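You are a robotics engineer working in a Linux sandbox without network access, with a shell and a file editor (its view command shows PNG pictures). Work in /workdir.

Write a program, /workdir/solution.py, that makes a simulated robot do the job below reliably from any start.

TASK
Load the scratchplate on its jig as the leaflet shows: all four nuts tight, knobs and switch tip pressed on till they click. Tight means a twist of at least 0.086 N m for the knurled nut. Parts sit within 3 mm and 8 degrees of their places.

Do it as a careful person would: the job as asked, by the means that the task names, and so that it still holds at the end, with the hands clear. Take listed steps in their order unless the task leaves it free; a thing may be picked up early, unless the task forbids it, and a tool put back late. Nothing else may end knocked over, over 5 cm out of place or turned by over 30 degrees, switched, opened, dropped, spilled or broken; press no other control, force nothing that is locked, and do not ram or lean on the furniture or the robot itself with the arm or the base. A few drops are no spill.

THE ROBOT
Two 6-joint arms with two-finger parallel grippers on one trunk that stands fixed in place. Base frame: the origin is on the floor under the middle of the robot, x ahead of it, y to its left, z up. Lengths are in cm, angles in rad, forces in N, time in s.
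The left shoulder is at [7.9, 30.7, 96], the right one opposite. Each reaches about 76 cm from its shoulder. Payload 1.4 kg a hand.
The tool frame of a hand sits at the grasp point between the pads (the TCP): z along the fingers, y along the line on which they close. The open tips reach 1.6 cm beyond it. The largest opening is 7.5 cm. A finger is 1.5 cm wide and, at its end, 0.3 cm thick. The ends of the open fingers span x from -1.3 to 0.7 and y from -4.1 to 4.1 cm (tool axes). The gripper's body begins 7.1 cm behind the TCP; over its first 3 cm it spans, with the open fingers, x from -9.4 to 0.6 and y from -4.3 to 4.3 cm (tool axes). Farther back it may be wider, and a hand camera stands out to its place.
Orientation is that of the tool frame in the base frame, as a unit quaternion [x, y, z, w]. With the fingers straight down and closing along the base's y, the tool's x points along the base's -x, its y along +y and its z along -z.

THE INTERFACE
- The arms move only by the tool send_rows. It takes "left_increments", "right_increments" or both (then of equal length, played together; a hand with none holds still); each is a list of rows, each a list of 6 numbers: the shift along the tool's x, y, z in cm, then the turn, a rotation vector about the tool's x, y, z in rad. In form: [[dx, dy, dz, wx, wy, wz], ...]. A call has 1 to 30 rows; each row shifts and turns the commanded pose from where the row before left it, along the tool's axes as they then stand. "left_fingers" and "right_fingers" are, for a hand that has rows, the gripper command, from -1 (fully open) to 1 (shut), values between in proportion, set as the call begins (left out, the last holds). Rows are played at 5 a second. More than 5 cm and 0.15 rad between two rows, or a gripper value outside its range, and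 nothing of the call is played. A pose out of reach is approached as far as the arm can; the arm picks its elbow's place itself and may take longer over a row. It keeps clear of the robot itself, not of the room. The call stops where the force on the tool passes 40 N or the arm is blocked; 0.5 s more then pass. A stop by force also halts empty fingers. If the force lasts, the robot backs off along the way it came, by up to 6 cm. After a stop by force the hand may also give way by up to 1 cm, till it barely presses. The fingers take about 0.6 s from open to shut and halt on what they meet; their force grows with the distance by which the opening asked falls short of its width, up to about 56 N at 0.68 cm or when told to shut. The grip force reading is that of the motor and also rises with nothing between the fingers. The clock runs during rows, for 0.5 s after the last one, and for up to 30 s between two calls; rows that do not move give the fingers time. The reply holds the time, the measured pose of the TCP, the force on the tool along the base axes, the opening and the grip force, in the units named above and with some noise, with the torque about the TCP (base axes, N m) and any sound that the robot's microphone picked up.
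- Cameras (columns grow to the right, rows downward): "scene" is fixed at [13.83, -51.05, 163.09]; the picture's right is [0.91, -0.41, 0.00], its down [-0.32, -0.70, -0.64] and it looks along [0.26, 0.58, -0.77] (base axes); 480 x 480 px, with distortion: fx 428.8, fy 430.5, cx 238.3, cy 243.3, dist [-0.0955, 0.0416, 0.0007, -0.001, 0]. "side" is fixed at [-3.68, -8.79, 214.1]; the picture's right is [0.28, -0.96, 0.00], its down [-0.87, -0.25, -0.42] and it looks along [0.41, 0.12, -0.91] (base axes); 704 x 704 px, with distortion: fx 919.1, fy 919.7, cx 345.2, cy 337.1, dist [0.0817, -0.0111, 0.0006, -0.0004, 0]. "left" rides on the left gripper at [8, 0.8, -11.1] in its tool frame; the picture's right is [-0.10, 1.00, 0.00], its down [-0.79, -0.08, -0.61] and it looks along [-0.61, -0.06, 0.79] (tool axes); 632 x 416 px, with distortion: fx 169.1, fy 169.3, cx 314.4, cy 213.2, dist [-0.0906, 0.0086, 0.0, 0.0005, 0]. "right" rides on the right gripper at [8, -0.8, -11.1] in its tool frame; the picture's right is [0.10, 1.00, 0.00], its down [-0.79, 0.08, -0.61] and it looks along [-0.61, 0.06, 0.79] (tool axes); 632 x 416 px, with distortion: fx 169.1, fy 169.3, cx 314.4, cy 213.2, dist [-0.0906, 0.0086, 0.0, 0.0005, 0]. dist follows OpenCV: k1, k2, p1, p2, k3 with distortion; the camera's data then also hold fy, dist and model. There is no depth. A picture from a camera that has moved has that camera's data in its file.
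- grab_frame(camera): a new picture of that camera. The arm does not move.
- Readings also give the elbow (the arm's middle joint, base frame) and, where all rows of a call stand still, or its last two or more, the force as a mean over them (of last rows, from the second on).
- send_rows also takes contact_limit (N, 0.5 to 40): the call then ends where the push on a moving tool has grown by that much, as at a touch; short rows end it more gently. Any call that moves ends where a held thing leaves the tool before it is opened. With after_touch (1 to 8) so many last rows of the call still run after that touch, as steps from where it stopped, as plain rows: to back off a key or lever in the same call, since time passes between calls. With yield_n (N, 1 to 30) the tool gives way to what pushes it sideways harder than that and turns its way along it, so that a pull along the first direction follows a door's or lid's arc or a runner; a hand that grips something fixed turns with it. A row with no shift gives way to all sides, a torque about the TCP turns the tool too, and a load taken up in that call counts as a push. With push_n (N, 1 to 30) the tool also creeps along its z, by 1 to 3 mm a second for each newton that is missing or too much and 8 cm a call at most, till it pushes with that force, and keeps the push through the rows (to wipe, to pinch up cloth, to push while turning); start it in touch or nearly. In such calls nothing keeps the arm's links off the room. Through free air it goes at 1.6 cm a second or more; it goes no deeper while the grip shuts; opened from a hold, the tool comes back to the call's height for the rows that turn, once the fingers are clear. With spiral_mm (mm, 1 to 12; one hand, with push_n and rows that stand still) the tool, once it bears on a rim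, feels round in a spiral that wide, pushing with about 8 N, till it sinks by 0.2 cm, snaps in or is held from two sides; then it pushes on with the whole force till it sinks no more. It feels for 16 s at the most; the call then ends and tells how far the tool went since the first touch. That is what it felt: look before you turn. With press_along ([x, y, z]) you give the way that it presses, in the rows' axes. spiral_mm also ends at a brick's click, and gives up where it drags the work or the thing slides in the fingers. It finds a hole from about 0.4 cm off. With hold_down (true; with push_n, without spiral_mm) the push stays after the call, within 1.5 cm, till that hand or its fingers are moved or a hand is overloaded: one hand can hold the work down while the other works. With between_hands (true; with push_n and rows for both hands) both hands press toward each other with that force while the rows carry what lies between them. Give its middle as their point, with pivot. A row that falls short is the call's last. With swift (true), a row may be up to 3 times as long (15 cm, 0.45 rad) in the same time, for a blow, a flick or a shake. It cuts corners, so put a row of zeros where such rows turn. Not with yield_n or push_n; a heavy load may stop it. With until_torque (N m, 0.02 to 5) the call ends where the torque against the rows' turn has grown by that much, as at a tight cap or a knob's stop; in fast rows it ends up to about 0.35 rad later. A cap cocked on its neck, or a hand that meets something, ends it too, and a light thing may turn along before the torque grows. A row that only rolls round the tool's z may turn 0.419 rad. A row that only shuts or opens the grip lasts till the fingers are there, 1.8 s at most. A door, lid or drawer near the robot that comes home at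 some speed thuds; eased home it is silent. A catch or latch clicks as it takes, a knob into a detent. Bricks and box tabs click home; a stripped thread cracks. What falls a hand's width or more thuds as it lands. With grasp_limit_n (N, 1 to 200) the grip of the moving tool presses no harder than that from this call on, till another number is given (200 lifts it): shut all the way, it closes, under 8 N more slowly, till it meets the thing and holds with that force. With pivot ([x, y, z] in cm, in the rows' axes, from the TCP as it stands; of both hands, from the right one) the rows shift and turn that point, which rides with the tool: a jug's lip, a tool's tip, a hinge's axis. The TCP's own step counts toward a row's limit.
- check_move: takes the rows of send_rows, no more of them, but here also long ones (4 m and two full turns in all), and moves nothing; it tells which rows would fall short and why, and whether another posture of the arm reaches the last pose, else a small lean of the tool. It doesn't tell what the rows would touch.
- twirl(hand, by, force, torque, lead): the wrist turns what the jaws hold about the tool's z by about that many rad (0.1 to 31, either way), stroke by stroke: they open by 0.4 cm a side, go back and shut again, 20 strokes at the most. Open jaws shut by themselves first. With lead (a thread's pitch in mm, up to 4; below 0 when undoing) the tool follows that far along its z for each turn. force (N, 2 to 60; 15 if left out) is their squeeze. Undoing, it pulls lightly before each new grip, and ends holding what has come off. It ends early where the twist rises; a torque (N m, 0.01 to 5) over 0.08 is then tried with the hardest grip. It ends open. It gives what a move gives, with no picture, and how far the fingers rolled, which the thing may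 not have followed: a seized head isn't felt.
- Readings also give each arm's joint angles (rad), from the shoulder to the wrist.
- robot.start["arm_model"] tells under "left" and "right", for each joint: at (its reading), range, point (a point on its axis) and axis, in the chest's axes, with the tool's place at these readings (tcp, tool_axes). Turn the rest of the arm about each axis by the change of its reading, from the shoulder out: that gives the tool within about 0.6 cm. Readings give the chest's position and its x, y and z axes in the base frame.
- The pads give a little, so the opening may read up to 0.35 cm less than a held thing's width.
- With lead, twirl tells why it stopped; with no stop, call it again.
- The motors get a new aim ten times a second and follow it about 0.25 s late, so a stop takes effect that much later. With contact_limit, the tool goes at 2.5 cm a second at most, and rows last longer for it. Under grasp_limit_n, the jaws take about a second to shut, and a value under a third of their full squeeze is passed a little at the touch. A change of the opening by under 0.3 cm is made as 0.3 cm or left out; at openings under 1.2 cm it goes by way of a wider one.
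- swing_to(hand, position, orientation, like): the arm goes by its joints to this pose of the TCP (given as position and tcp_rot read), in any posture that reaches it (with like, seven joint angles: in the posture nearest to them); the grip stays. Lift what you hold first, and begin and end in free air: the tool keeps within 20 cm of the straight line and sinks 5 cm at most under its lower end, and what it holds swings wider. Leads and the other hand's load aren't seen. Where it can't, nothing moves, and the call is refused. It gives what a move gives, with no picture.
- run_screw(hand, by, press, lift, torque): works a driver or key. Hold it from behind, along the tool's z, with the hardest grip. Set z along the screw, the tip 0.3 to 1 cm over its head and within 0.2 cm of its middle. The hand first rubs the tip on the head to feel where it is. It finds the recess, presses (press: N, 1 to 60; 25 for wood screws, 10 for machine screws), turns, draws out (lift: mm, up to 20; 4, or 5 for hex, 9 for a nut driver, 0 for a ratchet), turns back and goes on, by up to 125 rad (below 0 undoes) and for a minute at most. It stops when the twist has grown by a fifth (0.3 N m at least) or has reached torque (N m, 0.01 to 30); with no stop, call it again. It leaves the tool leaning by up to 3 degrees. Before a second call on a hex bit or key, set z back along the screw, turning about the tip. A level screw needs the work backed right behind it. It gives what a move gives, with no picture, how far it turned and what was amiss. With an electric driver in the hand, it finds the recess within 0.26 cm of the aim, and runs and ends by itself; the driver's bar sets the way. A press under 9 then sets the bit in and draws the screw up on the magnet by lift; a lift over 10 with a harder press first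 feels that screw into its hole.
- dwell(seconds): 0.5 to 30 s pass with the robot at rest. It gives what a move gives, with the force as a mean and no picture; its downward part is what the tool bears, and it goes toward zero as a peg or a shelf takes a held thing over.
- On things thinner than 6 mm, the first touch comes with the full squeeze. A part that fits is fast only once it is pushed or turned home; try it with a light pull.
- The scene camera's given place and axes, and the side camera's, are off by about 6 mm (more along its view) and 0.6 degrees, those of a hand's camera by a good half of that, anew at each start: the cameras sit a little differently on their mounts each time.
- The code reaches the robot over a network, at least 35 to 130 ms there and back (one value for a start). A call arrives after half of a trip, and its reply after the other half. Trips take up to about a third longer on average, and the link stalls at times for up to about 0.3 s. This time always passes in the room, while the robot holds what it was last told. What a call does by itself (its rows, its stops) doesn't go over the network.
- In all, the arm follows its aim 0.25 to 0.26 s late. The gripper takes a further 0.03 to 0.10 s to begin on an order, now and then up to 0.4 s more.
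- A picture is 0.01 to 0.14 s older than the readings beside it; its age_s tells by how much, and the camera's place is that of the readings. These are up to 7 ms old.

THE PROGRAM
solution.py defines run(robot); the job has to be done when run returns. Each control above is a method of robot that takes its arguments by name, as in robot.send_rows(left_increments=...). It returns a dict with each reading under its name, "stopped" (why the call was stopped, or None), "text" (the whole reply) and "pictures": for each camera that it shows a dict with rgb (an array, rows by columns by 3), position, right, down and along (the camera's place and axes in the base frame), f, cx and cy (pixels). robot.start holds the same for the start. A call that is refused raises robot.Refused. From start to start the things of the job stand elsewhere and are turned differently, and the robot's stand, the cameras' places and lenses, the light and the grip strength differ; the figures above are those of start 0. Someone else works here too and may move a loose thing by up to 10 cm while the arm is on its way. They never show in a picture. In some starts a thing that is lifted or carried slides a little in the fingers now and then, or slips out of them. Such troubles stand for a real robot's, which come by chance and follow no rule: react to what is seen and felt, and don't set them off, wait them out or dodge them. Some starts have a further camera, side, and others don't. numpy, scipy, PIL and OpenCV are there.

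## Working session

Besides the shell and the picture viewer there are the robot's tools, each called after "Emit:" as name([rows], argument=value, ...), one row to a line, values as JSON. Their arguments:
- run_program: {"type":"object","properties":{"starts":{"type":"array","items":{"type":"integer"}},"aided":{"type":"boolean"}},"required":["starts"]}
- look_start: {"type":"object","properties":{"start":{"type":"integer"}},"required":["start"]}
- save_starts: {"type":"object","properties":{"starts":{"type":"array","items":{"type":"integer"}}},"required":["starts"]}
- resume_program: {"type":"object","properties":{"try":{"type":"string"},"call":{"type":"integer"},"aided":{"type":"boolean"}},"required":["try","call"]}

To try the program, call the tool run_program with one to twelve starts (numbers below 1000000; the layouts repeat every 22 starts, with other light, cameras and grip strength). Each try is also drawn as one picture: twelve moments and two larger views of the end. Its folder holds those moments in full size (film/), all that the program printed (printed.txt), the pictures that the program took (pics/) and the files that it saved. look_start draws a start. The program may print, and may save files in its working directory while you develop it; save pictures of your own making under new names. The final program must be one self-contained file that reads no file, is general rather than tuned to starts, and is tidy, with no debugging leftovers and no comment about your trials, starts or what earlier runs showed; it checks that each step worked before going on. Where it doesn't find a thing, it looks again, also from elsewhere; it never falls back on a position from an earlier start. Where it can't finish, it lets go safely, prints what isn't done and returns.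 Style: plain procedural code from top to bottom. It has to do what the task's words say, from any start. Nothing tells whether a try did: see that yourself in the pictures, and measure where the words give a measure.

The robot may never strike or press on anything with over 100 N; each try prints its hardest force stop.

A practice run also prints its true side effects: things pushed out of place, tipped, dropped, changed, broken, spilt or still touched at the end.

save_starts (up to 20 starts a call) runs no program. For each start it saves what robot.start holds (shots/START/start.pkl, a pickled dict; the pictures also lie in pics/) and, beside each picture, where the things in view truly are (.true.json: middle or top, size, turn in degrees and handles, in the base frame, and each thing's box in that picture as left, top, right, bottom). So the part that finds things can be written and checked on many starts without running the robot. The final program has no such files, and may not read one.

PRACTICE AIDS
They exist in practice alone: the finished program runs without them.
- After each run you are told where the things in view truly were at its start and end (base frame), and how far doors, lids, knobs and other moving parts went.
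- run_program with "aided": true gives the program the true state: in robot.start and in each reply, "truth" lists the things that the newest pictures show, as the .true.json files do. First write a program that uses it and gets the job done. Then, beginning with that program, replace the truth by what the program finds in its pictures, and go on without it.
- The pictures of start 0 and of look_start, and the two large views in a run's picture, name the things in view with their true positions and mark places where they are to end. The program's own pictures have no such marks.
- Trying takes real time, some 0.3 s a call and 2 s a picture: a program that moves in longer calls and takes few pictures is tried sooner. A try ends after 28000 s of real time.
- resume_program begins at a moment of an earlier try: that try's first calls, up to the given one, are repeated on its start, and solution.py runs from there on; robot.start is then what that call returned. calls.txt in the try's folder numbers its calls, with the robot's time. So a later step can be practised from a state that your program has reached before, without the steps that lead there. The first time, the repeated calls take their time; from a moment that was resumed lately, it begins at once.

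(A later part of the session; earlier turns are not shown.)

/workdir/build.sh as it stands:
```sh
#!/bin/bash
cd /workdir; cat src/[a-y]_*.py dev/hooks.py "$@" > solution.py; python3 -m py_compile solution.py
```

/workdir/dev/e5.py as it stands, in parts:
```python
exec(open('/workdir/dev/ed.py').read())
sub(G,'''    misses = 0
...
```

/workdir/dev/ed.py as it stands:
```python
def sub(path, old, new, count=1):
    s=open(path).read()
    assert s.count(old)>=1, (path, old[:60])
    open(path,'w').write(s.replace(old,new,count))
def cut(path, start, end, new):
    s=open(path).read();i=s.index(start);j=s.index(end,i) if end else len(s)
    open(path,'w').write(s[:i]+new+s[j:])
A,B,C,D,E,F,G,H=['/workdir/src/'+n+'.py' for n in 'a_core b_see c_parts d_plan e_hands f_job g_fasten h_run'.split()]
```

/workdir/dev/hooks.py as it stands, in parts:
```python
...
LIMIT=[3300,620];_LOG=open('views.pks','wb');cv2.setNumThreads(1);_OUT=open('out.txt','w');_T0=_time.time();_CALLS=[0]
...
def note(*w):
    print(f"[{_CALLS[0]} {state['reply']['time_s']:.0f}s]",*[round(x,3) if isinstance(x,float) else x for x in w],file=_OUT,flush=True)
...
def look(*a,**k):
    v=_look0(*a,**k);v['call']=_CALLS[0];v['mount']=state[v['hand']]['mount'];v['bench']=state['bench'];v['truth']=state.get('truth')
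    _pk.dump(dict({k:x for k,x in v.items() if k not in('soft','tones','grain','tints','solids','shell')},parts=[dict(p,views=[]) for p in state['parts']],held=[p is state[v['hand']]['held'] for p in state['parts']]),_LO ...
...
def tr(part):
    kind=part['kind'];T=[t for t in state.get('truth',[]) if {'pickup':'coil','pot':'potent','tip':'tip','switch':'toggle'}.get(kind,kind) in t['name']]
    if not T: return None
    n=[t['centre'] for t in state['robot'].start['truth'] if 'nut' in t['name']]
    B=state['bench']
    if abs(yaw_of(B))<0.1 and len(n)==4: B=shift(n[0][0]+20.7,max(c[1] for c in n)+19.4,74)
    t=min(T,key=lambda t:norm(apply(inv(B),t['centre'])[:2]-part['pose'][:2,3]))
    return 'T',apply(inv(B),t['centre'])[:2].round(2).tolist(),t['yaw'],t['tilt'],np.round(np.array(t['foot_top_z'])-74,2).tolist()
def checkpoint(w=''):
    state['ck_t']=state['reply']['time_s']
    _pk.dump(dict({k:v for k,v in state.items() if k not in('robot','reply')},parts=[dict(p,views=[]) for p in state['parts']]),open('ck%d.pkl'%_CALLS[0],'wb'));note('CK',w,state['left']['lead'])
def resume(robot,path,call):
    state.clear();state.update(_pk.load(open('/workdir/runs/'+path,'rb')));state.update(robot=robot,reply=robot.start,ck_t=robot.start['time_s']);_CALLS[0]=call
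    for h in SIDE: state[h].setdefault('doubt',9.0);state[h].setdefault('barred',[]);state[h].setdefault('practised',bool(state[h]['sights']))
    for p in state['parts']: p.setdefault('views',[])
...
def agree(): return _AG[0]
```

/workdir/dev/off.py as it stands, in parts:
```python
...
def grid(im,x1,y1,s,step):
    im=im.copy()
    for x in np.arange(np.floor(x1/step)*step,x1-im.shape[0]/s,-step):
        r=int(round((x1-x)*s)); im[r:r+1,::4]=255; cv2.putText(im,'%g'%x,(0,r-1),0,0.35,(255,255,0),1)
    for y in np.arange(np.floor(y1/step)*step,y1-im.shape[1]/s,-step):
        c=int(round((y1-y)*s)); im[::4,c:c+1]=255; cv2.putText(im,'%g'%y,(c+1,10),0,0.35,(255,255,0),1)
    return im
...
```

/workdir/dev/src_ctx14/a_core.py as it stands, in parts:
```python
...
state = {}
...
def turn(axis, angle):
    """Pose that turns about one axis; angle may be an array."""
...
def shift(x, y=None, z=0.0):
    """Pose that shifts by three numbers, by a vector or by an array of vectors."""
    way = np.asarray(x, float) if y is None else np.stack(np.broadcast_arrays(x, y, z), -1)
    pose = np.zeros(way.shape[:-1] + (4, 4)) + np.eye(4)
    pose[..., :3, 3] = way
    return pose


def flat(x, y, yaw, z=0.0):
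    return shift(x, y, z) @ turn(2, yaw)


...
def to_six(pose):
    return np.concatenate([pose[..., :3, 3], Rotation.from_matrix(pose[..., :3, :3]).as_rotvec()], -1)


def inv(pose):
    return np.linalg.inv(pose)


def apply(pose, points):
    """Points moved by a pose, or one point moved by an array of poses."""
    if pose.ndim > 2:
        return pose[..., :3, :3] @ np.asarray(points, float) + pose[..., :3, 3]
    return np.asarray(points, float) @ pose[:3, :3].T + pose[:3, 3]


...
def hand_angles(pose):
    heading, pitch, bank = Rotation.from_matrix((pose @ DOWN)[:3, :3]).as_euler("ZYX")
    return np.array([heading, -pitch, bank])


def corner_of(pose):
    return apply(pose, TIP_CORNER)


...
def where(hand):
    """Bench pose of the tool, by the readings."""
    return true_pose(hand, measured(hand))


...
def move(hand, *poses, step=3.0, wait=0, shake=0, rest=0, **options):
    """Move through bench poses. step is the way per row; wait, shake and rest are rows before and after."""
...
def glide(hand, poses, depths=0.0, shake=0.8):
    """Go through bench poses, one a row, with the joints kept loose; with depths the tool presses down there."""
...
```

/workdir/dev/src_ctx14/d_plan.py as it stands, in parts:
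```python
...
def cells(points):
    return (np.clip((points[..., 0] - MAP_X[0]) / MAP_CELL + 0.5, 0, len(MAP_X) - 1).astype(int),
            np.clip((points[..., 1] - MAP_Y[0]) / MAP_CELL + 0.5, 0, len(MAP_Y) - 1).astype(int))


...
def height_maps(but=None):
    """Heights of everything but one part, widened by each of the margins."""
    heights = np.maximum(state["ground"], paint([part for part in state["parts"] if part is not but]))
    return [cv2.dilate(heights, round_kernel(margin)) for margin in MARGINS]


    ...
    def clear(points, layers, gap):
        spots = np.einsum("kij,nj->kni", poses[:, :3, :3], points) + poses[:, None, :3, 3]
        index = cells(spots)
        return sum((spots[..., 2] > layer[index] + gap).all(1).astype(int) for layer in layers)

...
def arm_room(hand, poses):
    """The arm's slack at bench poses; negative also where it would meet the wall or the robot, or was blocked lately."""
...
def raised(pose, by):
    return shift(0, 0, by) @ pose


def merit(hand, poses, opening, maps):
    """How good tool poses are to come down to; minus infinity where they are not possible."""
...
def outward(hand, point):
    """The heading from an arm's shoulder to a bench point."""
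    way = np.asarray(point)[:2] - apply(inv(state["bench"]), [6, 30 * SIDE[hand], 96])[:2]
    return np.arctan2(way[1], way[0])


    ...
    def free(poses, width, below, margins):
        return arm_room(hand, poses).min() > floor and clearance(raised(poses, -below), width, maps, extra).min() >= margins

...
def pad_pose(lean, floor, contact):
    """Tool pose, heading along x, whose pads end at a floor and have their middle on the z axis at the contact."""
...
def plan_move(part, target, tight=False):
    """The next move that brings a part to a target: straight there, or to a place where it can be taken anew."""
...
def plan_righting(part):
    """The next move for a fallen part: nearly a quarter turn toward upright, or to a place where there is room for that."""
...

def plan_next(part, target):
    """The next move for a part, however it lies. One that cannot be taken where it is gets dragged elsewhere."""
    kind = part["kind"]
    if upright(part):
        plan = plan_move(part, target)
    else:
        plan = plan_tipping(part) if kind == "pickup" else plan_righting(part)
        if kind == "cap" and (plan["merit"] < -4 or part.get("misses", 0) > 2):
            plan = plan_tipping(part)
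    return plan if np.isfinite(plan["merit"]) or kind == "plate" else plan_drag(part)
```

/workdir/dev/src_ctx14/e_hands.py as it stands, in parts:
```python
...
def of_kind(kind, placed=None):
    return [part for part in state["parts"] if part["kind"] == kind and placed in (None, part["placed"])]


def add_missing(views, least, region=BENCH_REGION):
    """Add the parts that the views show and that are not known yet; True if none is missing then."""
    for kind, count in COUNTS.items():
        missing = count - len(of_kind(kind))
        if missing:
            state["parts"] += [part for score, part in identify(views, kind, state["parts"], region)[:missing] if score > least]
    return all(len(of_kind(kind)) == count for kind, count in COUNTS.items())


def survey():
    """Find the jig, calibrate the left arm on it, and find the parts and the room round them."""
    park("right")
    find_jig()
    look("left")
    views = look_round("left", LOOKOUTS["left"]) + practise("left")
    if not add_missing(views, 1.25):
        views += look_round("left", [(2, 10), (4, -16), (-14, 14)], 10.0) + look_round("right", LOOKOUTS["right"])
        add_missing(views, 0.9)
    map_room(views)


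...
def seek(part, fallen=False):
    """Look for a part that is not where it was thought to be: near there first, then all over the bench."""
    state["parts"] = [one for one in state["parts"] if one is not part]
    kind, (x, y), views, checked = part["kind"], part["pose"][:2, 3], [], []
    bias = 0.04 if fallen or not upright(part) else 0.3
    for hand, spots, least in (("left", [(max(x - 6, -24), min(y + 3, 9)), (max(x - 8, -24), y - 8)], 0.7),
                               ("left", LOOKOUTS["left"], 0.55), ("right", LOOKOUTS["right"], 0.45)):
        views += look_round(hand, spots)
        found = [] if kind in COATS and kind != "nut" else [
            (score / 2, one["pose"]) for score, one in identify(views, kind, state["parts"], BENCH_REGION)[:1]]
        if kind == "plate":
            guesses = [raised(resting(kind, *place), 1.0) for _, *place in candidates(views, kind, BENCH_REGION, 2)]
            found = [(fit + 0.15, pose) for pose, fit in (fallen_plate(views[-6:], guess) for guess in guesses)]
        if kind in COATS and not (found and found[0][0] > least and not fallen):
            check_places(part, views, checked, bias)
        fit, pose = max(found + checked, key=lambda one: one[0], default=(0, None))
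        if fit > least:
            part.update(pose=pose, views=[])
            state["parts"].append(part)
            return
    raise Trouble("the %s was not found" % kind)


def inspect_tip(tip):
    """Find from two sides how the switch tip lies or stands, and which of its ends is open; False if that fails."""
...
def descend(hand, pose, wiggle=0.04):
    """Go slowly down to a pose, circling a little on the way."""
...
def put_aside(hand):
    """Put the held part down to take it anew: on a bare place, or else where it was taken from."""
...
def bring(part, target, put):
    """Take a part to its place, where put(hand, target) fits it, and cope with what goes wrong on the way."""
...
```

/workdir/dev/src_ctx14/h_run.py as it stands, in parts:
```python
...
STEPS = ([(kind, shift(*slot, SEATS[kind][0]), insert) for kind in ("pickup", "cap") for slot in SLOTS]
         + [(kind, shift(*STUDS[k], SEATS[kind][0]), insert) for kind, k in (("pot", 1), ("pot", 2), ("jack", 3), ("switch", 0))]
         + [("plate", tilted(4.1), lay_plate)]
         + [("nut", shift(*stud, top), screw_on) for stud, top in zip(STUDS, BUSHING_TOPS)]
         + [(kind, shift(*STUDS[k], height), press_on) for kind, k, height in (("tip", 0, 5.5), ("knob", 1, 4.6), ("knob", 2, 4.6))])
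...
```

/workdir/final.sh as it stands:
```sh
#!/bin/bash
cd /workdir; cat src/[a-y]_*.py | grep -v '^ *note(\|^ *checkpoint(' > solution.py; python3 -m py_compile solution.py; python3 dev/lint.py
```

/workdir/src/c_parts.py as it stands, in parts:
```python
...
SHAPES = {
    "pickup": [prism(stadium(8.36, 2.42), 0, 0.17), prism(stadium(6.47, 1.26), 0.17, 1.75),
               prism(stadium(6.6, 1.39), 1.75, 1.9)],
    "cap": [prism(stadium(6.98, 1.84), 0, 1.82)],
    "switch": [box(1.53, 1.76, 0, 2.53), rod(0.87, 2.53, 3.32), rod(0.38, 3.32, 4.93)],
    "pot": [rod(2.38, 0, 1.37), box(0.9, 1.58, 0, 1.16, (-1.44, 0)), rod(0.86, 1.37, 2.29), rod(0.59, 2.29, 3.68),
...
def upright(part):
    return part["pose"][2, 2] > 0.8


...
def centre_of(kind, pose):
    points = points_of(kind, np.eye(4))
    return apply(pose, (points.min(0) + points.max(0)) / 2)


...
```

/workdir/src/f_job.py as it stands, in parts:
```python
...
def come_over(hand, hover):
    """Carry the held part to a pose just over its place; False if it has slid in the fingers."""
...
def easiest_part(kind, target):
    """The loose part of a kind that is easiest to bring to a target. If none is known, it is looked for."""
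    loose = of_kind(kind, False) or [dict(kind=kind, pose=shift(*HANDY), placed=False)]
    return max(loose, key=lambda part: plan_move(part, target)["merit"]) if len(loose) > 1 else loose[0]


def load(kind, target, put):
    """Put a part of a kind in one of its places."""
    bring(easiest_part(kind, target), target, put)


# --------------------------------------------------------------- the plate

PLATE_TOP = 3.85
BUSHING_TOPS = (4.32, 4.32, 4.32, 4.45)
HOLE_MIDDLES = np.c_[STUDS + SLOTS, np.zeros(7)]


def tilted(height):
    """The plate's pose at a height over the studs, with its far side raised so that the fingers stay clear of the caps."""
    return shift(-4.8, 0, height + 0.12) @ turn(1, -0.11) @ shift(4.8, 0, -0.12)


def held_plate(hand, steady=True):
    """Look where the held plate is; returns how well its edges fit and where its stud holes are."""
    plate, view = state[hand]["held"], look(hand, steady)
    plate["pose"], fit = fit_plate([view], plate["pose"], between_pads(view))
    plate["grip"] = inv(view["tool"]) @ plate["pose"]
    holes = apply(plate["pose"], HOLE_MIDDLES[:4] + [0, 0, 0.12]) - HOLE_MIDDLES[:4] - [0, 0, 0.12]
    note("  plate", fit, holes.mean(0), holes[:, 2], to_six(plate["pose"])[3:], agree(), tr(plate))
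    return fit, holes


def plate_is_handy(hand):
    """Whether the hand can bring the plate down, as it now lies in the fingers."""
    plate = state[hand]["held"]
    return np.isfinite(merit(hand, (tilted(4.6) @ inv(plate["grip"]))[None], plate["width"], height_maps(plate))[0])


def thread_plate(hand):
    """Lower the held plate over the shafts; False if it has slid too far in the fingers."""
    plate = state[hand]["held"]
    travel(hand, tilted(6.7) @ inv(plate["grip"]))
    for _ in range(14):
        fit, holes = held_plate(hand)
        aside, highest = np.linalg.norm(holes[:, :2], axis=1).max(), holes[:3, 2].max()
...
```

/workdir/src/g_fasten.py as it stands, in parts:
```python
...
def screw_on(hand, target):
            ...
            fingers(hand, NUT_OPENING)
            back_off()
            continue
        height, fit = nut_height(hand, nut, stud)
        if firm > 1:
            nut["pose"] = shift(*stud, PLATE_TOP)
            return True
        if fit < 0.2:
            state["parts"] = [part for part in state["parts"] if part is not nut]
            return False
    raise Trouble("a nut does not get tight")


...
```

```bash
cd /workdir; cp -r src dev/src_ctx15a; python3 - <<'E'
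exec(open('/workdir/dev/ed.py').read())
sub(D,'''def plan_next(part, target):''','''def within_reach(tip):
    """Whether a hand could take the lying tip if no other part were in the way."""
    parts, state["parts"] = state["parts"], [tip]
    best = plan_righting(tip)["merit"]
    state["parts"] = parts
    return np.isfinite(best)


def cap_merits(caps, grip, maps):
    """How good some poses on the bare bench are for a cap that the left hand holds with a grip."""
    rims = np.array([apply(caps, point) for point in SHAPES["cap"][0]["rim"][:, 0]])
    return np.where(maps[0][cells(rims)].max(0) > 0, -np.inf, merit("left", caps @ grip, 2.4, maps))


def cap_over(point):
    """The best pose for a cap that is held by its near end and covers a point with its far one, or None."""
    beyond, yaw, roll = (grid.ravel() for grid in np.meshgrid(
        (1.2, 1.6, 2.0), outward("left", point) + np.arange(-1.0, 1.01, 0.05), np.arange(-0.3, 0.31, 0.05)))
    caps = flat(*point[:2], yaw, 0.05 + 0.92 * abs(np.sin(roll))) @ shift(beyond - 3.49, 0) @ turn(0, roll)
    grip, maps = shift(-2.6, 0) @ pad_pose(0.85, 0.6, 1.3), height_maps()
    scores = beyond - 2 * abs(roll) + np.min([cap_merits(caps @ shift(-back, 0), grip, maps) for back in (0, 2, 4)], 0)
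    return caps[np.argmax(scores)] if np.isfinite(scores.max()) else None


def plan_next(part, target):''')
E
cat > dev/w69.py <<'E'
exec(open('dev/off.py').read())
import time
for ck in ('runs/035_start41/ck42.pkl','runs/041_start217/ck64.pkl'):
  for P in ((13.5,-13.53),(13.8,-13.4),(13.2,-13.7),(12.5,-14)):
    state.clear();state.update(pickle.load(open(ck,'rb')))
    state['parts']=[p for p in state['parts'] if p['kind']!='tip']
    t=time.time();T=cap_over(np.array([*P,0.4]))
    if T is None: print(P,None);continue
    print(P,'cap',to_six(T),'apex',apply(T,(3.49,0,0)),round(time.time()-t,1))
    for cap in of_kind('cap'):
        p=plan_move(cap,T)
        print('   ',cap['pose'][:2,3].round(1),round(p['merit'],2),p.get('final'),p.get('hand'),p.get('onward'),hand_angles(p['grip']) if 'grip' in p else None,corner_of(p['grip']) if 'grip' in p else None)
        if p.get('final') and 'grip' in p:
            G=p['target']@p['grip'];print('      ',arm_room('left',G[None]),cap_merits(T@shift(-np.arange(0,7.),0),inv(T)@G,height_maps(cap)))
E
python3 dev/w69.py
```

```text
(13.5, -13.53) cap [ 11.431 -14.512   0.278  -0.246  -0.055   0.441] apex [ 14.584 -13.015   0.278] 0.3
    [-15.6  -8.8] -4.94 True left None [0.   0.85 0.  ] [-2.542  0.     1.165]
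       [0.184] [-1.881 -1.37  -0.251  0.     0.     0.     0.   ]
    [-19.4 -13.6] -4.87 True left None [3.142 0.85  0.   ] [ 2.838 -0.     0.615]
       [0.196] [-1.755 -0.576 -0.198  0.     0.     0.     0.   ]
    [-15.6  -3.3] -4.62 True left None [0.   0.85 0.  ] [-2.838  0.     0.615]
       [0.196] [-1.755 -0.576 -0.198  0.     0.     0.     0.   ]
(13.8, -13.4) cap [ 11.734 -14.388   0.278  -0.246  -0.056   0.444] apex [ 14.883 -12.882   0.278] 0.3
    [-15.6  -8.8] -5.18 True left None [0.   0.85 0.  ] [-2.838  0.     0.965]
       [0.167] [-1.957 -0.733 -0.307  0.     0.     0.     0.   ]
    [-19.4 -13.6] -5.77 True left None [3.142 0.85  0.   ] [ 2.838 -0.     0.965]
       [0.167] [-1.957 -0.733 -0.307  0.     0.     0.     0.   ]
    [-15.6  -3.3] -5.52 True left None [0.   0.85 0.  ] [-2.838  0.     0.965]
       [0.167] [-1.957 -0.733 -0.307  0.     0.     0.     0.   ]
(13.2, -13.7) cap [ 11.852 -14.334   0.278  -0.246  -0.055   0.437] apex [ 15.01  -12.849   0.278] 0.3
    [-15.6  -8.8] -4.08 True left None [0.   0.85 0.  ] [-2.508  0.     0.615]
       [0.115] [-2.216 -1.622 -0.474 -0.106  0.     0.     0.   ]
    [-19.4 -13.6] -4.6 True left None [3.142 0.85  0.   ] [2.508 0.    0.615]
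       [0.115] [-2.216 -1.622 -0.474 -0.106  0.     0.     0.   ]
    [-15.6  -3.3] -4.36 True left None [0.   0.85 0.  ] [-2.508  0.     0.615]
       [0.115] [-2.216 -1.622 -0.474 -0.106  0.     0.     0.   ]
(12.5, -14) cap [ 10.421 -14.96    0.278  -0.246  -0.054   0.43 ] apex [ 13.59  -13.497   0.278] 0.3
    [-15.6  -8.8] -3.12 True left None [0.   0.85 0.  ] [-1.908  0.     0.615]
       [0.231] [-1.559 -0.42  -0.053  0.     0.     0.     0.   ]
    [-19.4 -13.6] -3.52 True left None [3.142 0.85  0.   ] [1.908 0.    0.615]
       [0.231] [-1.559 -0.42  -0.053  0.     0.     0.     0.   ]
    [-15.6  -3.3] -3.3 True left None [0.   0.85 0.  ] [-1.908  0.     0.615]
       [0.231] [-1.559 -0.42  -0.053  0.     0.     0.     0.   ]
(13.5, -13.53) cap [ 11.431 -14.512   0.278  -0.246  -0.055   0.441] apex [ 14.584 -13.016   0.278] 0.3
    [-15.6  -8.8] -4.9 True left None [0.   0.85 0.  ] [-2.542  0.     1.165]
       [0.188] [-1.845 -1.337 -0.221  0.     0.     0.     0.   ]
    [-19.4 -13.6] -4.86 True left None [3.142 0.85  0.   ] [ 2.838 -0.     0.615]
       [0.2] [-1.721 -0.559 -0.181  0.     0.     0.     0.   ]
    [-15.6  -3.3] -4.61 True left None [0.   0.85 0.  ] [-2.838  0.     0.615]
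       [0.2] [-1.721 -0.559 -0.181  0.     0.     0.     0.   ]
(13.8, -13.4) cap [ 11.734 -14.388   0.278  -0.246  -0.056   0.444] apex [ 14.883 -12.882   0.278] 0.3
    [-15.6  -8.8] -5.14 True left None [0.   0.85 0.  ] [-2.838  0.     0.965]
       [0.171] [-1.921 -0.701 -0.287  0.     0.     0.     0.   ]
    [-19.4 -13.6] -5.76 True left None [3.142 0.85  0.   ] [ 2.838 -0.     0.965]
       [0.171] [-1.921 -0.701 -0.287  0.     0.     0.     0.   ]
    [-15.6  -3.3] -5.5 True left None [0.   0.85 0.  ] [-2.838  0.     0.965]
       [0.171] [-1.921 -0.701 -0.287  0.     0.     0.     0.   ]
(13.2, -13.7) cap [ 11.852 -14.334   0.278  -0.246  -0.055   0.437] apex [ 15.01  -12.849   0.278] 0.3
    [-15.6  -8.8] -4.04 True left None [0.   0.85 0.  ] [-2.508  0.     0.615]
       [0.119] [-2.176 -1.588 -0.456 -0.088  0.     0.     0.   ]
    [-19.4 -13.6] -4.58 True left None [3.142 0.85  0.   ] [2.508 0.    0.615]
       [0.119] [-2.176 -1.588 -0.456 -0.088  0.     0.     0.   ]
    [-15.6  -3.3] -4.34 True left None [0.   0.85 0.  ] [-2.508  0.     0.615]
       [0.119] [-2.176 -1.588 -0.456 -0.088  0.     0.     0.   ]
(12.5, -14) cap [ 10.42  -14.959   0.278  -0.246  -0.054   0.43 ] apex [ 13.59  -13.497   0.278] 0.3
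    [-15.6  -8.8] -3.09 True left None [0.   0.85 0.  ] [-1.908  0.     0.615]
       [0.235] [-1.525 -0.401 -0.034  0.     0.     0.     0.   ]
    [-19.4 -13.6] -3.51 True left None [3.142 0.85  0.   ] [1.908 0.    0.615]
       [0.235] [-1.525 -0.401 -0.034  0.     0.     0.     0.   ]
    [-15.6  -3.3] -3.29 True left None [0.   0.85 0.  ] [-1.908  0.     0.615]
       [0.235] [-1.525 -0.401 -0.034  0.     0.     0.     0.   ]
```

```bash
cd /workdir; python3 - <<'E'
exec(open('/workdir/dev/ed.py').read())
sub(F,'''def load(kind, target, put):
    """Put a part of a kind in one of its places."""
    bring(easiest_part(kind, target), target, put)
''','''def load(kind, target, put):
    """Put a part of a kind in one of its places."""
    bring(easiest_part(kind, target), target, put)


def rake(hand, target):
    """Lower the held cap onto the bench, draw it back with what lies under it, and put it aside."""
    cap = state[hand]["held"]
    if not come_over(hand, raised(target, 1.0)):
        return False
    tool, back = target @ inv(cap["grip"]), -apply(turn(2, hand_angles(state[hand]["aim"])[0]), (1, 0, 0))
    descend(hand, raised(tool, -0.05))
    look(hand, steady=False)
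    note("  rake down", to_six(inv(target) @ cap["pose"]), agree(), tr(cap))
    caps = shift(np.outer(np.arange(0, 5.6, 0.3), back)) @ target
    count = np.argmin(np.r_[np.isfinite(cap_merits(caps, inv(cap["grip"]), height_maps(cap))) | (np.arange(len(caps)) < 8), False])
    glide(hand, raised(caps[:count], -0.05) @ inv(cap["grip"]), 0.0, 0.5)
    look(hand, steady=False)
    note("  raked", count, to_six(inv(caps[count - 1]) @ cap["pose"]), agree(), tr(cap))
    move(hand, raised(state[hand]["aim"], 1.6), step=0.4)
    put_aside(hand)
    return True


def fetch_tip():
    """If the switch tip lies beyond the reach of both hands, rake it nearer with a cap while there is still one free."""
    for tip in of_kind("tip") * 3:
        if within_reach(tip) or (inspect_tip(tip) and within_reach(tip)):
            return
        state["parts"] = [part for part in state["parts"] if part is not tip]
        target = cap_over(centre_of("tip", tip["pose"]))
        note("fetch", centre_of("tip", tip["pose"]), tip["pose"][:3, 2], target is not None and to_six(target))
        if target is not None:
            cap = easiest_part("cap", target)
            bring(cap, target, rake)
            cap["placed"] = False
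        seek(tip)
        note("fetched", centre_of("tip", tip["pose"]), tip["pose"][:3, 2])
''')
sub(H,'''        survey()
''','''        survey()
        fetch_tip()
''')
E
cat > dev/x5.py <<'E'
def main(robot):
    resume(robot,'035_start41/ck42.pkl',42);LIMIT[1]=900
    fetch_tip()
    checkpoint('fetched')
    tip=of_kind('tip')[0]
    inspect_tip(tip)
    p=plan_next(tip,STEPS[15][1]);note('then',centre_of('tip',tip['pose']),p['merit'],p.get('hand'),'path' in p)
E
./build.sh dev/x5.py
```

```text
(no output)
```

Emit:
resume_program(try="035_start41", call=42, aided=true)

```text
start 41: the program ran to its end; ended at 272 s after 115 calls; force stops 0; side effects: none; picture: runs/042_start41/film.png
truly, at the start (base frame, cm): single-coil pickup middle [42.3, 30.8, 75.0], turned 71.0 degrees; pickup cap middle [44.1, 19.7, 74.9], turned -82.0 degrees; single-coil pickup middle [44.9, 38.1, 75.0], turned 96.0 degrees; pickup cap middle [44.1, 14.1, 74.9], turned -90.0 degrees; single-coil pickup middle [40.8, 24.1, 75.0], turned -90.0 degrees; pickup cap middle [40.3, 9.4, 74.9], turned -114.0 degrees; toggle switch middle [54.3, 8.6, 76.5], turned 103.0 degrees; potentiometer middle [35.4, 17.7, 75.8], turned 154.0 degrees; potentiometer middle [45.8, -16.5, 75.8], turned -32.0 degrees; output jack middle [35.6, 2.0, 75.5], turned -174.0 degrees; tortoiseshell scratchplate middle [59.8, -8.8, 75.3], turned -90.0 degrees; knurled nut middle [39.1, 3.6, 75.5], turned -90.0 degrees; knurled nut middle [39.1, -0.2, 75.5], turned -90.0 degrees; knurled nut middle [39.1, -4.0, 75.5], turned -90.0 degrees; knurled nut middle [39.1, -7.8, 75.5], turned -90.0 degrees; dome knob middle [36.6, -19.1, 74.9], turned 160.0 degrees
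truly, at the end (base frame, cm): single-coil pickup middle [42.3, 30.8, 75.0], turned 71.0 degrees; pickup cap middle [44.1, 19.7, 74.9], turned -82.0 degrees; single-coil pickup middle [44.9, 38.1, 75.0], turned 96.0 degrees; pickup cap middle [44.8, 13.9, 74.9], turned -120.0 degrees; single-coil pickup middle [40.8, 24.1, 75.0], turned -90.0 degrees; pickup cap middle [40.3, 9.4, 74.9], turned -114.0 degrees; toggle switch middle [54.3, 8.6, 76.5], turned 103.0 degrees; potentiometer middle [35.4, 17.7, 75.8], turned 154.0 degrees; potentiometer middle [45.8, -16.5, 75.8], turned -32.0 degrees; output jack middle [35.6, 2.0, 75.5], turned -174.0 degrees; tortoiseshell scratchplate middle [59.8, -8.8, 75.3], turned -90.0 degrees; knurled nut middle [39.1, 3.6, 75.5], turned -90.0 degrees; knurled nut middle [39.1, -0.2, 75.5], turned -90.0 degrees; knurled nut middle [39.1, -4.0, 75.5], turned -90.0 degrees; knurled nut middle [39.1, -7.8, 75.5], turned -90.0 degrees; dome knob middle [36.6, -19.1, 74.9], turned 160.0 degrees
```

```bash
cd /workdir; cut -c1-220 runs/042_start41/out.txt; cat runs/042_start41/printed.txt
```

```text
[69 81s] fetch [ 13.562 -13.586   0.42 ] [ 1.     0.007 -0.   ] [ 11.854 -14.396   0.278  -0.246  -0.055   0.44 ]
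[69 81s] plan cap left True -4.141
[70 111s] pick cap left [-0.001  0.85  -0.   ]
[71 111s]   fit 0.626 0.914 [ 0.087  0.01   0.    -0.    -0.    -0.   ] (213, 313)
[73 116s]   lag [ 0.091  0.029  0.026  0.001 -0.006 -0.004] width 1.78 1.84 18.9 ('T', [-15.7, -8.9], -91.0, 0, [0.0, 1.9])
[74 116s]   held [-0.061 -0.004 -0.005  0.006 -0.008  0.003] (80, 217)
[77 127s]   slid? 0.5748159 0.58729875 0.04 0.928 0.953 [ 0.   -0.12  0.09] [ 11.927 -14.46    2.512] ('T', [11.7, -14.2], -65.0, 14, [2.0, 4.3])
[80 130s]   align [-0.097  0.026 -0.073  0.005  0.004  0.001] (203, 262)
[83 134s]   align [-0.046  0.058 -0.158  0.002  0.004  0.001] (197, 258)
[86 138s]   align [-0.011 -0.06   0.033 -0.001  0.004 -0.003] (207, 256)
[88 141s]   rake down [ 0.134  0.142  0.067 -0.003  0.001  0.006] (108, 252) ('T', [11.7, -14.2], -64.0, 15, [0.0, 2.3])
[90 146s]   raked 19 [ 0.112  0.002  0.028 -0.001 -0.006  0.001] (108, 261) ('T', [7.8, -17.5], -64.0, 14, [0.0, 2.3])
[94 158s]   slid? 0.89290464 0.89290464 0.0 1.466 1.466 [ 0. -0.  0.] [-14.959  -9.067   0.674] ('T', [-15.0, -9.0], -90.0, 0, [0.7, 2.5])
[104 176s] fetched [ 10.168 -16.639   0.42 ] [-0.994  0.113  0.   ]
[113 188s] fetch [ 10.153 -16.579   0.42 ] [ 1.    -0.018 -0.   ] [  8.663 -16.559   0.05   -0.      0.     -0.014]
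[113 188s] plan cap left True -1.584
[115 200s] pick cap left [-0.002  0.85  -0.   ]
[116 200s]   fit 0.628 0.903 [ 0.167 -0.011  0.    -0.    -0.    -0.   ] (230, 318)
[118 204s]   lag [ 0.095 -0.019 -0.058  0.     0.     0.001] width 1.78 1.84 18.4 ('T', [-15.0, -9.0], -90.0, 0, [0.0, 1.8])
[119 204s]   held [ 0.002 -0.002  0.068 -0.    -0.001  0.003] (78, 229)
[122 213s]   slid? 0.8238635 0.8238635 0.0 1.275 1.275 [-0. -0. -0.] [  8.646 -16.488   2.245] ('T', [8.6, -16.5], -91.0, 0, [2.2, 4.0])
[125 217s]   align [ 0.075 -0.101  0.142  0.    -0.004  0.001] (127, 153)
[128 221s]   align [ 0.039 -0.109 -0.045  0.     0.001  0.001] (130, 156)
[130 223s]   align [-0.056 -0.067 -0.095  0.001  0.002 -0.001] (142, 165)
[132 226s]   rake down [-0.024  0.093  0.014 -0.     0.003  0.004] (89, 137) ('T', [8.5, -16.6], -90.0, 0, [0.0, 1.9])
[134 231s]   raked 19 [ 0.107 -0.031  0.01  -0.003 -0.005  0.001] (130, 274) ('T', [3.3, -16.5], -91.0, 0, [0.0, 1.9])
[138 241s]   slid? 0.9605029 0.9605029 0.0 1.513 1.513 [ 0.  0. -0.] [-15.066  -9.007   0.514] ('T', [-15.2, -9.0], -120.0, 1, [0.5, 2.4])
[148 258s] fetched [  5.733 -16.52    0.42 ] [ 1.     0.021 -0.   ]
[148 258s] CK fetched [ 0.009 -0.039  0.046  0.    -0.006  0.   ]
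[157 272s] then [  5.661 -16.511   0.42 ] -2.84 left False
[157 272s] real 261.01 cpu 40.681 rss 223
```

View /workdir/runs/042_start41/film.png

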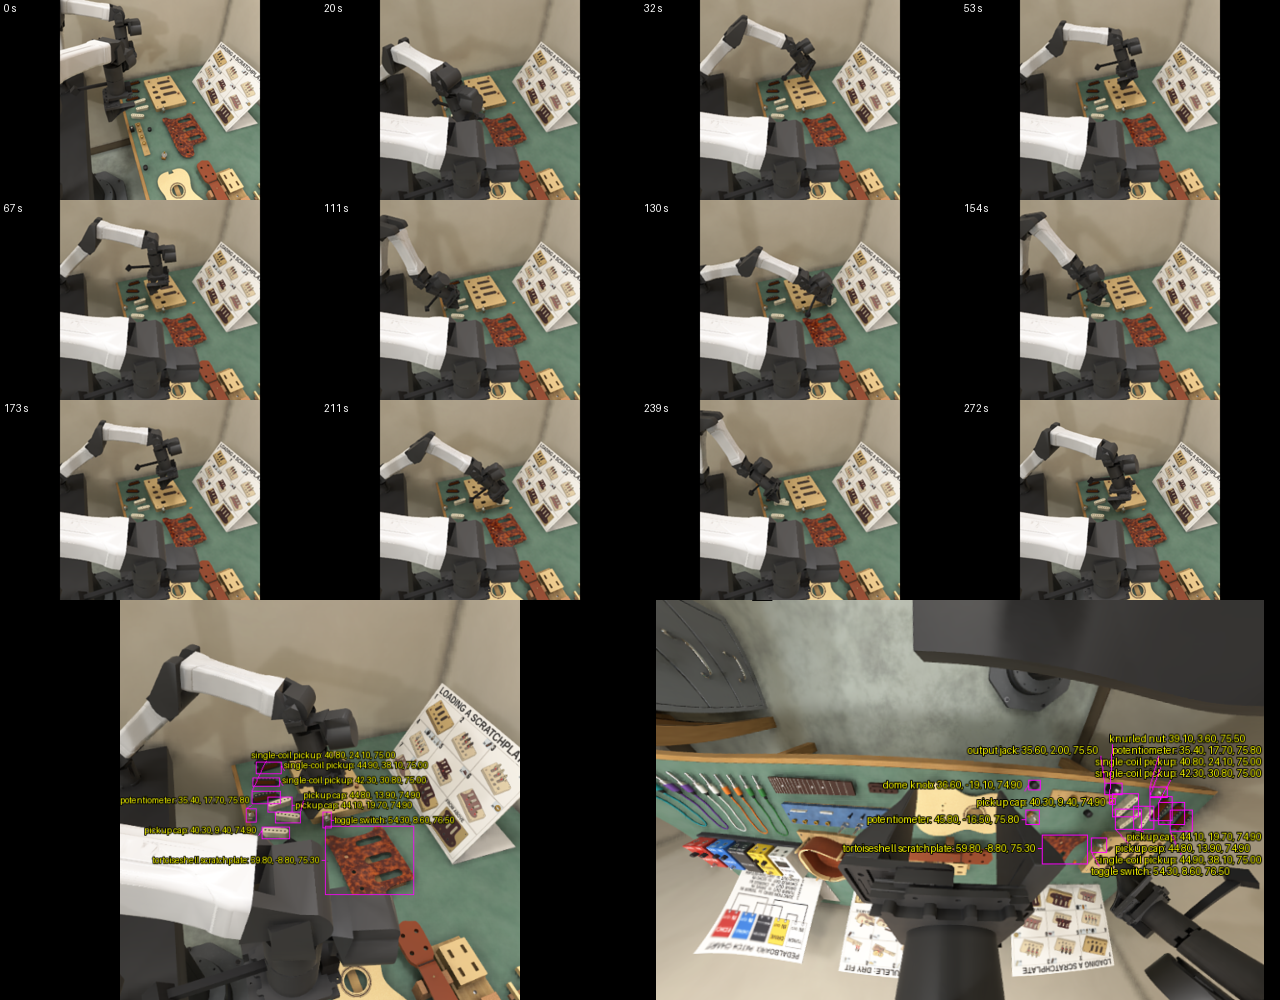

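```bash
cd /workdir; python3 - <<'E'
exec(open('/workdir/dev/ed.py').read())
s=open(F).read()
i=s.index('def rake(hand, target):'); j=s.index('# --------------------------------------------------------------- the plate')
s=s[:i]+'''def rake(hand, target):
    """Lower the held cap onto the bench, draw it back with what lies under it, and put it aside."""
    cap = state[hand]["held"]
    if not come_over(hand, raised(target, 1.0)):
        return False
    descend(hand, raised(target, -0.05) @ inv(cap["grip"]))
    look(hand, steady=False)
    note("  rake down", to_six(inv(target) @ cap["pose"]), agree(), tr(cap))
    heading = hand_angles(state[hand]["aim"])[0]
    path = shift(np.outer(np.arange(0, 5.6, 0.3), (-np.cos(heading), -np.sin(heading), 0))) @ target
    free = np.isfinite(cap_merits(path[8:], inv(cap["grip"]), height_maps(cap)))
    glide(hand, raised(path[:8 + np.argmin([*free, False])], -0.05) @ inv(cap["grip"]), 0.0, 0.5)
    move(hand, raised(state[hand]["aim"], 1.6), step=0.4)
    put_aside(hand)
    return True


def fetch(tip):
    """If the switch tip lies beyond the reach of both hands, rake it nearer with a cap while these are still free."""
    for _ in range(4):
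        if not within_reach(tip):
            inspect_tip(tip)
        if within_reach(tip):
            return
        forget(tip)
        target = cap_over(centre_of("tip", tip["pose"]))
        note("fetch", centre_of("tip", tip["pose"]), tip["pose"][:3, 2], target is not None and to_six(target))
        if target is not None:
            cap = easiest_part("cap", target)
            bring(cap, target, rake)
            cap["placed"] = False
        seek(tip)
        note("fetched", centre_of("tip", tip["pose"]), tip["pose"][:3, 2])


'''+s[j:]
open(F,'w').write(s)
sub(H,'''        fetch_tip()
''','''        for tip in of_kind("tip"):
            fetch(tip)
''')
sub(D,'''    return np.isfinite(best)
''','''    return upright(tip) or np.isfinite(best)
''')
sub(E,'''def add_missing(''','''def forget(part):
    state["parts"] = [one for one in state["parts"] if one is not part]


def add_missing(''')
sub(E,'''    state["parts"] = [one for one in state["parts"] if one is not part]
    kind, (x, y)''','''    forget(part)
    kind, (x, y)''')
sub(E,'''            state["parts"] = [one for one in state["parts"] if one is not part]
        except Blocked''','''            forget(part)
        except Blocked''')
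sub(G,'''            state["parts"] = [part for part in state["parts"] if part is not nut]
''','''            forget(nut)
''')
E
./final.sh; cat dev/lint.py; awk 'length>125 {print FILENAME": "FNR": "length}' src/*.py | wc -l; grep -v '^ *note(\|^ *checkpoint(' src/*.py | awk -F: '{s=$0; sub(/^[^:]*:/,"",s); if (length(s)>130) print $0}'
```

```text
unused top []
lines 2797 long [1153, 1156, 1292, 1454, 1687, 2100, 2167, 2280, 2534, 2584, 2768]
import ast,re,builtins,symtable
src=open('/workdir/solution.py').read();tree=ast.parse(src)
top={n.name for n in tree.body if isinstance(n,(ast.FunctionDef,ast.ClassDef))}|{t.id for n in tree.body if isinstance(n,ast.Assign) for x in n.targets for t in ast.walk(x) if isinstance(t,ast.Name)}
loads=[n.id for n in ast.walk(tree) if isinstance(n,ast.Name) and isinstance(n.ctx,ast.Load)]
print('unused top',[n for n in top if n not in loads and n!='run'])
def und(t):
    for s in t.get_symbols():
        if t.get_name()!='top' and s.is_global() and s.is_referenced() and s.get_name() not in top|{'np','cv2','ConvexHull','Rotation'} and not hasattr(builtins,s.get_name()): print('undefined',t.get_name(),s.get_name())
    for c in t.get_children(): und(c)
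und(symtable.symtable(src,'s','exec'))
for f in tree.body:
    if isinstance(f,ast.FunctionDef):
        st={n.id for n in ast.walk(f) if isinstance(n,ast.Name) and isinstance(n.ctx,ast.Store)}|{a.arg for a in f.args.args}
        ld={n.id for n in ast.walk(f) if isinstance(n,ast.Name) and isinstance(n.ctx,ast.Load)}
        u=st-ld-{'_'}
        if u: print('unused in',f.name,u)
print('lines',src.count('\n'),'long',[i+1 for i,l in enumerate(src.split('\n')) if len(l)>130])
29
src/c_parts.py:         "pot": ("steel", "coil amber", "steel", "brass amber"), "jack": ("black", "steel"), "knob": ("black",), "nut": ("brass",)}
src/c_parts.py:          "pot": [(tilt, spin) for tilt in (np.pi / 2, 1.94) for spin in (0.23, np.pi - 0.23)], "knob": [(np.pi / 2, 0)], "nut": []}
src/c_parts.py:                  for pitch in np.linspace(-0.54, 0.54, 37) for roll in (np.linspace(-0.16, 0.16, 9) if abs(pitch) < 0.25 else (0,))]
src/d_plan.py:                       + [(x, y, z) for x, z in ((3, -10.5), (5, -10.8), (7, -11.2), (9.0, -10.3), (10.5, -12.2)) for y in (-2.1, 0, 2.1)])
src/d_plan.py:    banks = (-0.4, -0.22, 0, 0.22, 0.4) * long or (-0.52, -0.38, -0.22, 0.22, 0.38, 0.52) * (tight and kind not in ("plate", "nut"))
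src/e_hands.py:        end_on = [hollowness(view, middle, axis, 1.56, 0.84) for view, ray in zip(views, rays) if abs(ray @ axis) > 0.48 * norm(ray)]
src/e_hands.py:    crosswise = kind == "switch" and upright(part) and min(width, plan["width"]) > 1.35 and (width > 1.59) != (plan["width"] > 1.6)
src/e_hands.py:        descend(hand, raised(state[hand]["aim"], points_of(kind, pose)[:, 2].min() - points_of(kind, part["pose"])[:, 2].min() - 0.15))
src/f_job.py:              + [shift(0.05 * np.cos(2 * k), 0.05 * np.sin(2 * k), -0.05 * k) @ tool for k in range(7)] + [raised(tool, -0.35)], 0.0, 0.5)
src/f_job.py:            spots = [(-4.5, 0), (-4.3, -4.8)] if rises[:4].max() > 0.55 and attempt % 4 < 3 else [(-2.4, 2.0), (2.5, 2.0), (-2.4, -3.6)]
src/h_run.py:         + [(kind, shift(*STUDS[k], height), press_on) for kind, k, height in (("tip", 0, 5.5), ("knob", 1, 4.6), ("knob", 2, 4.6))])
```

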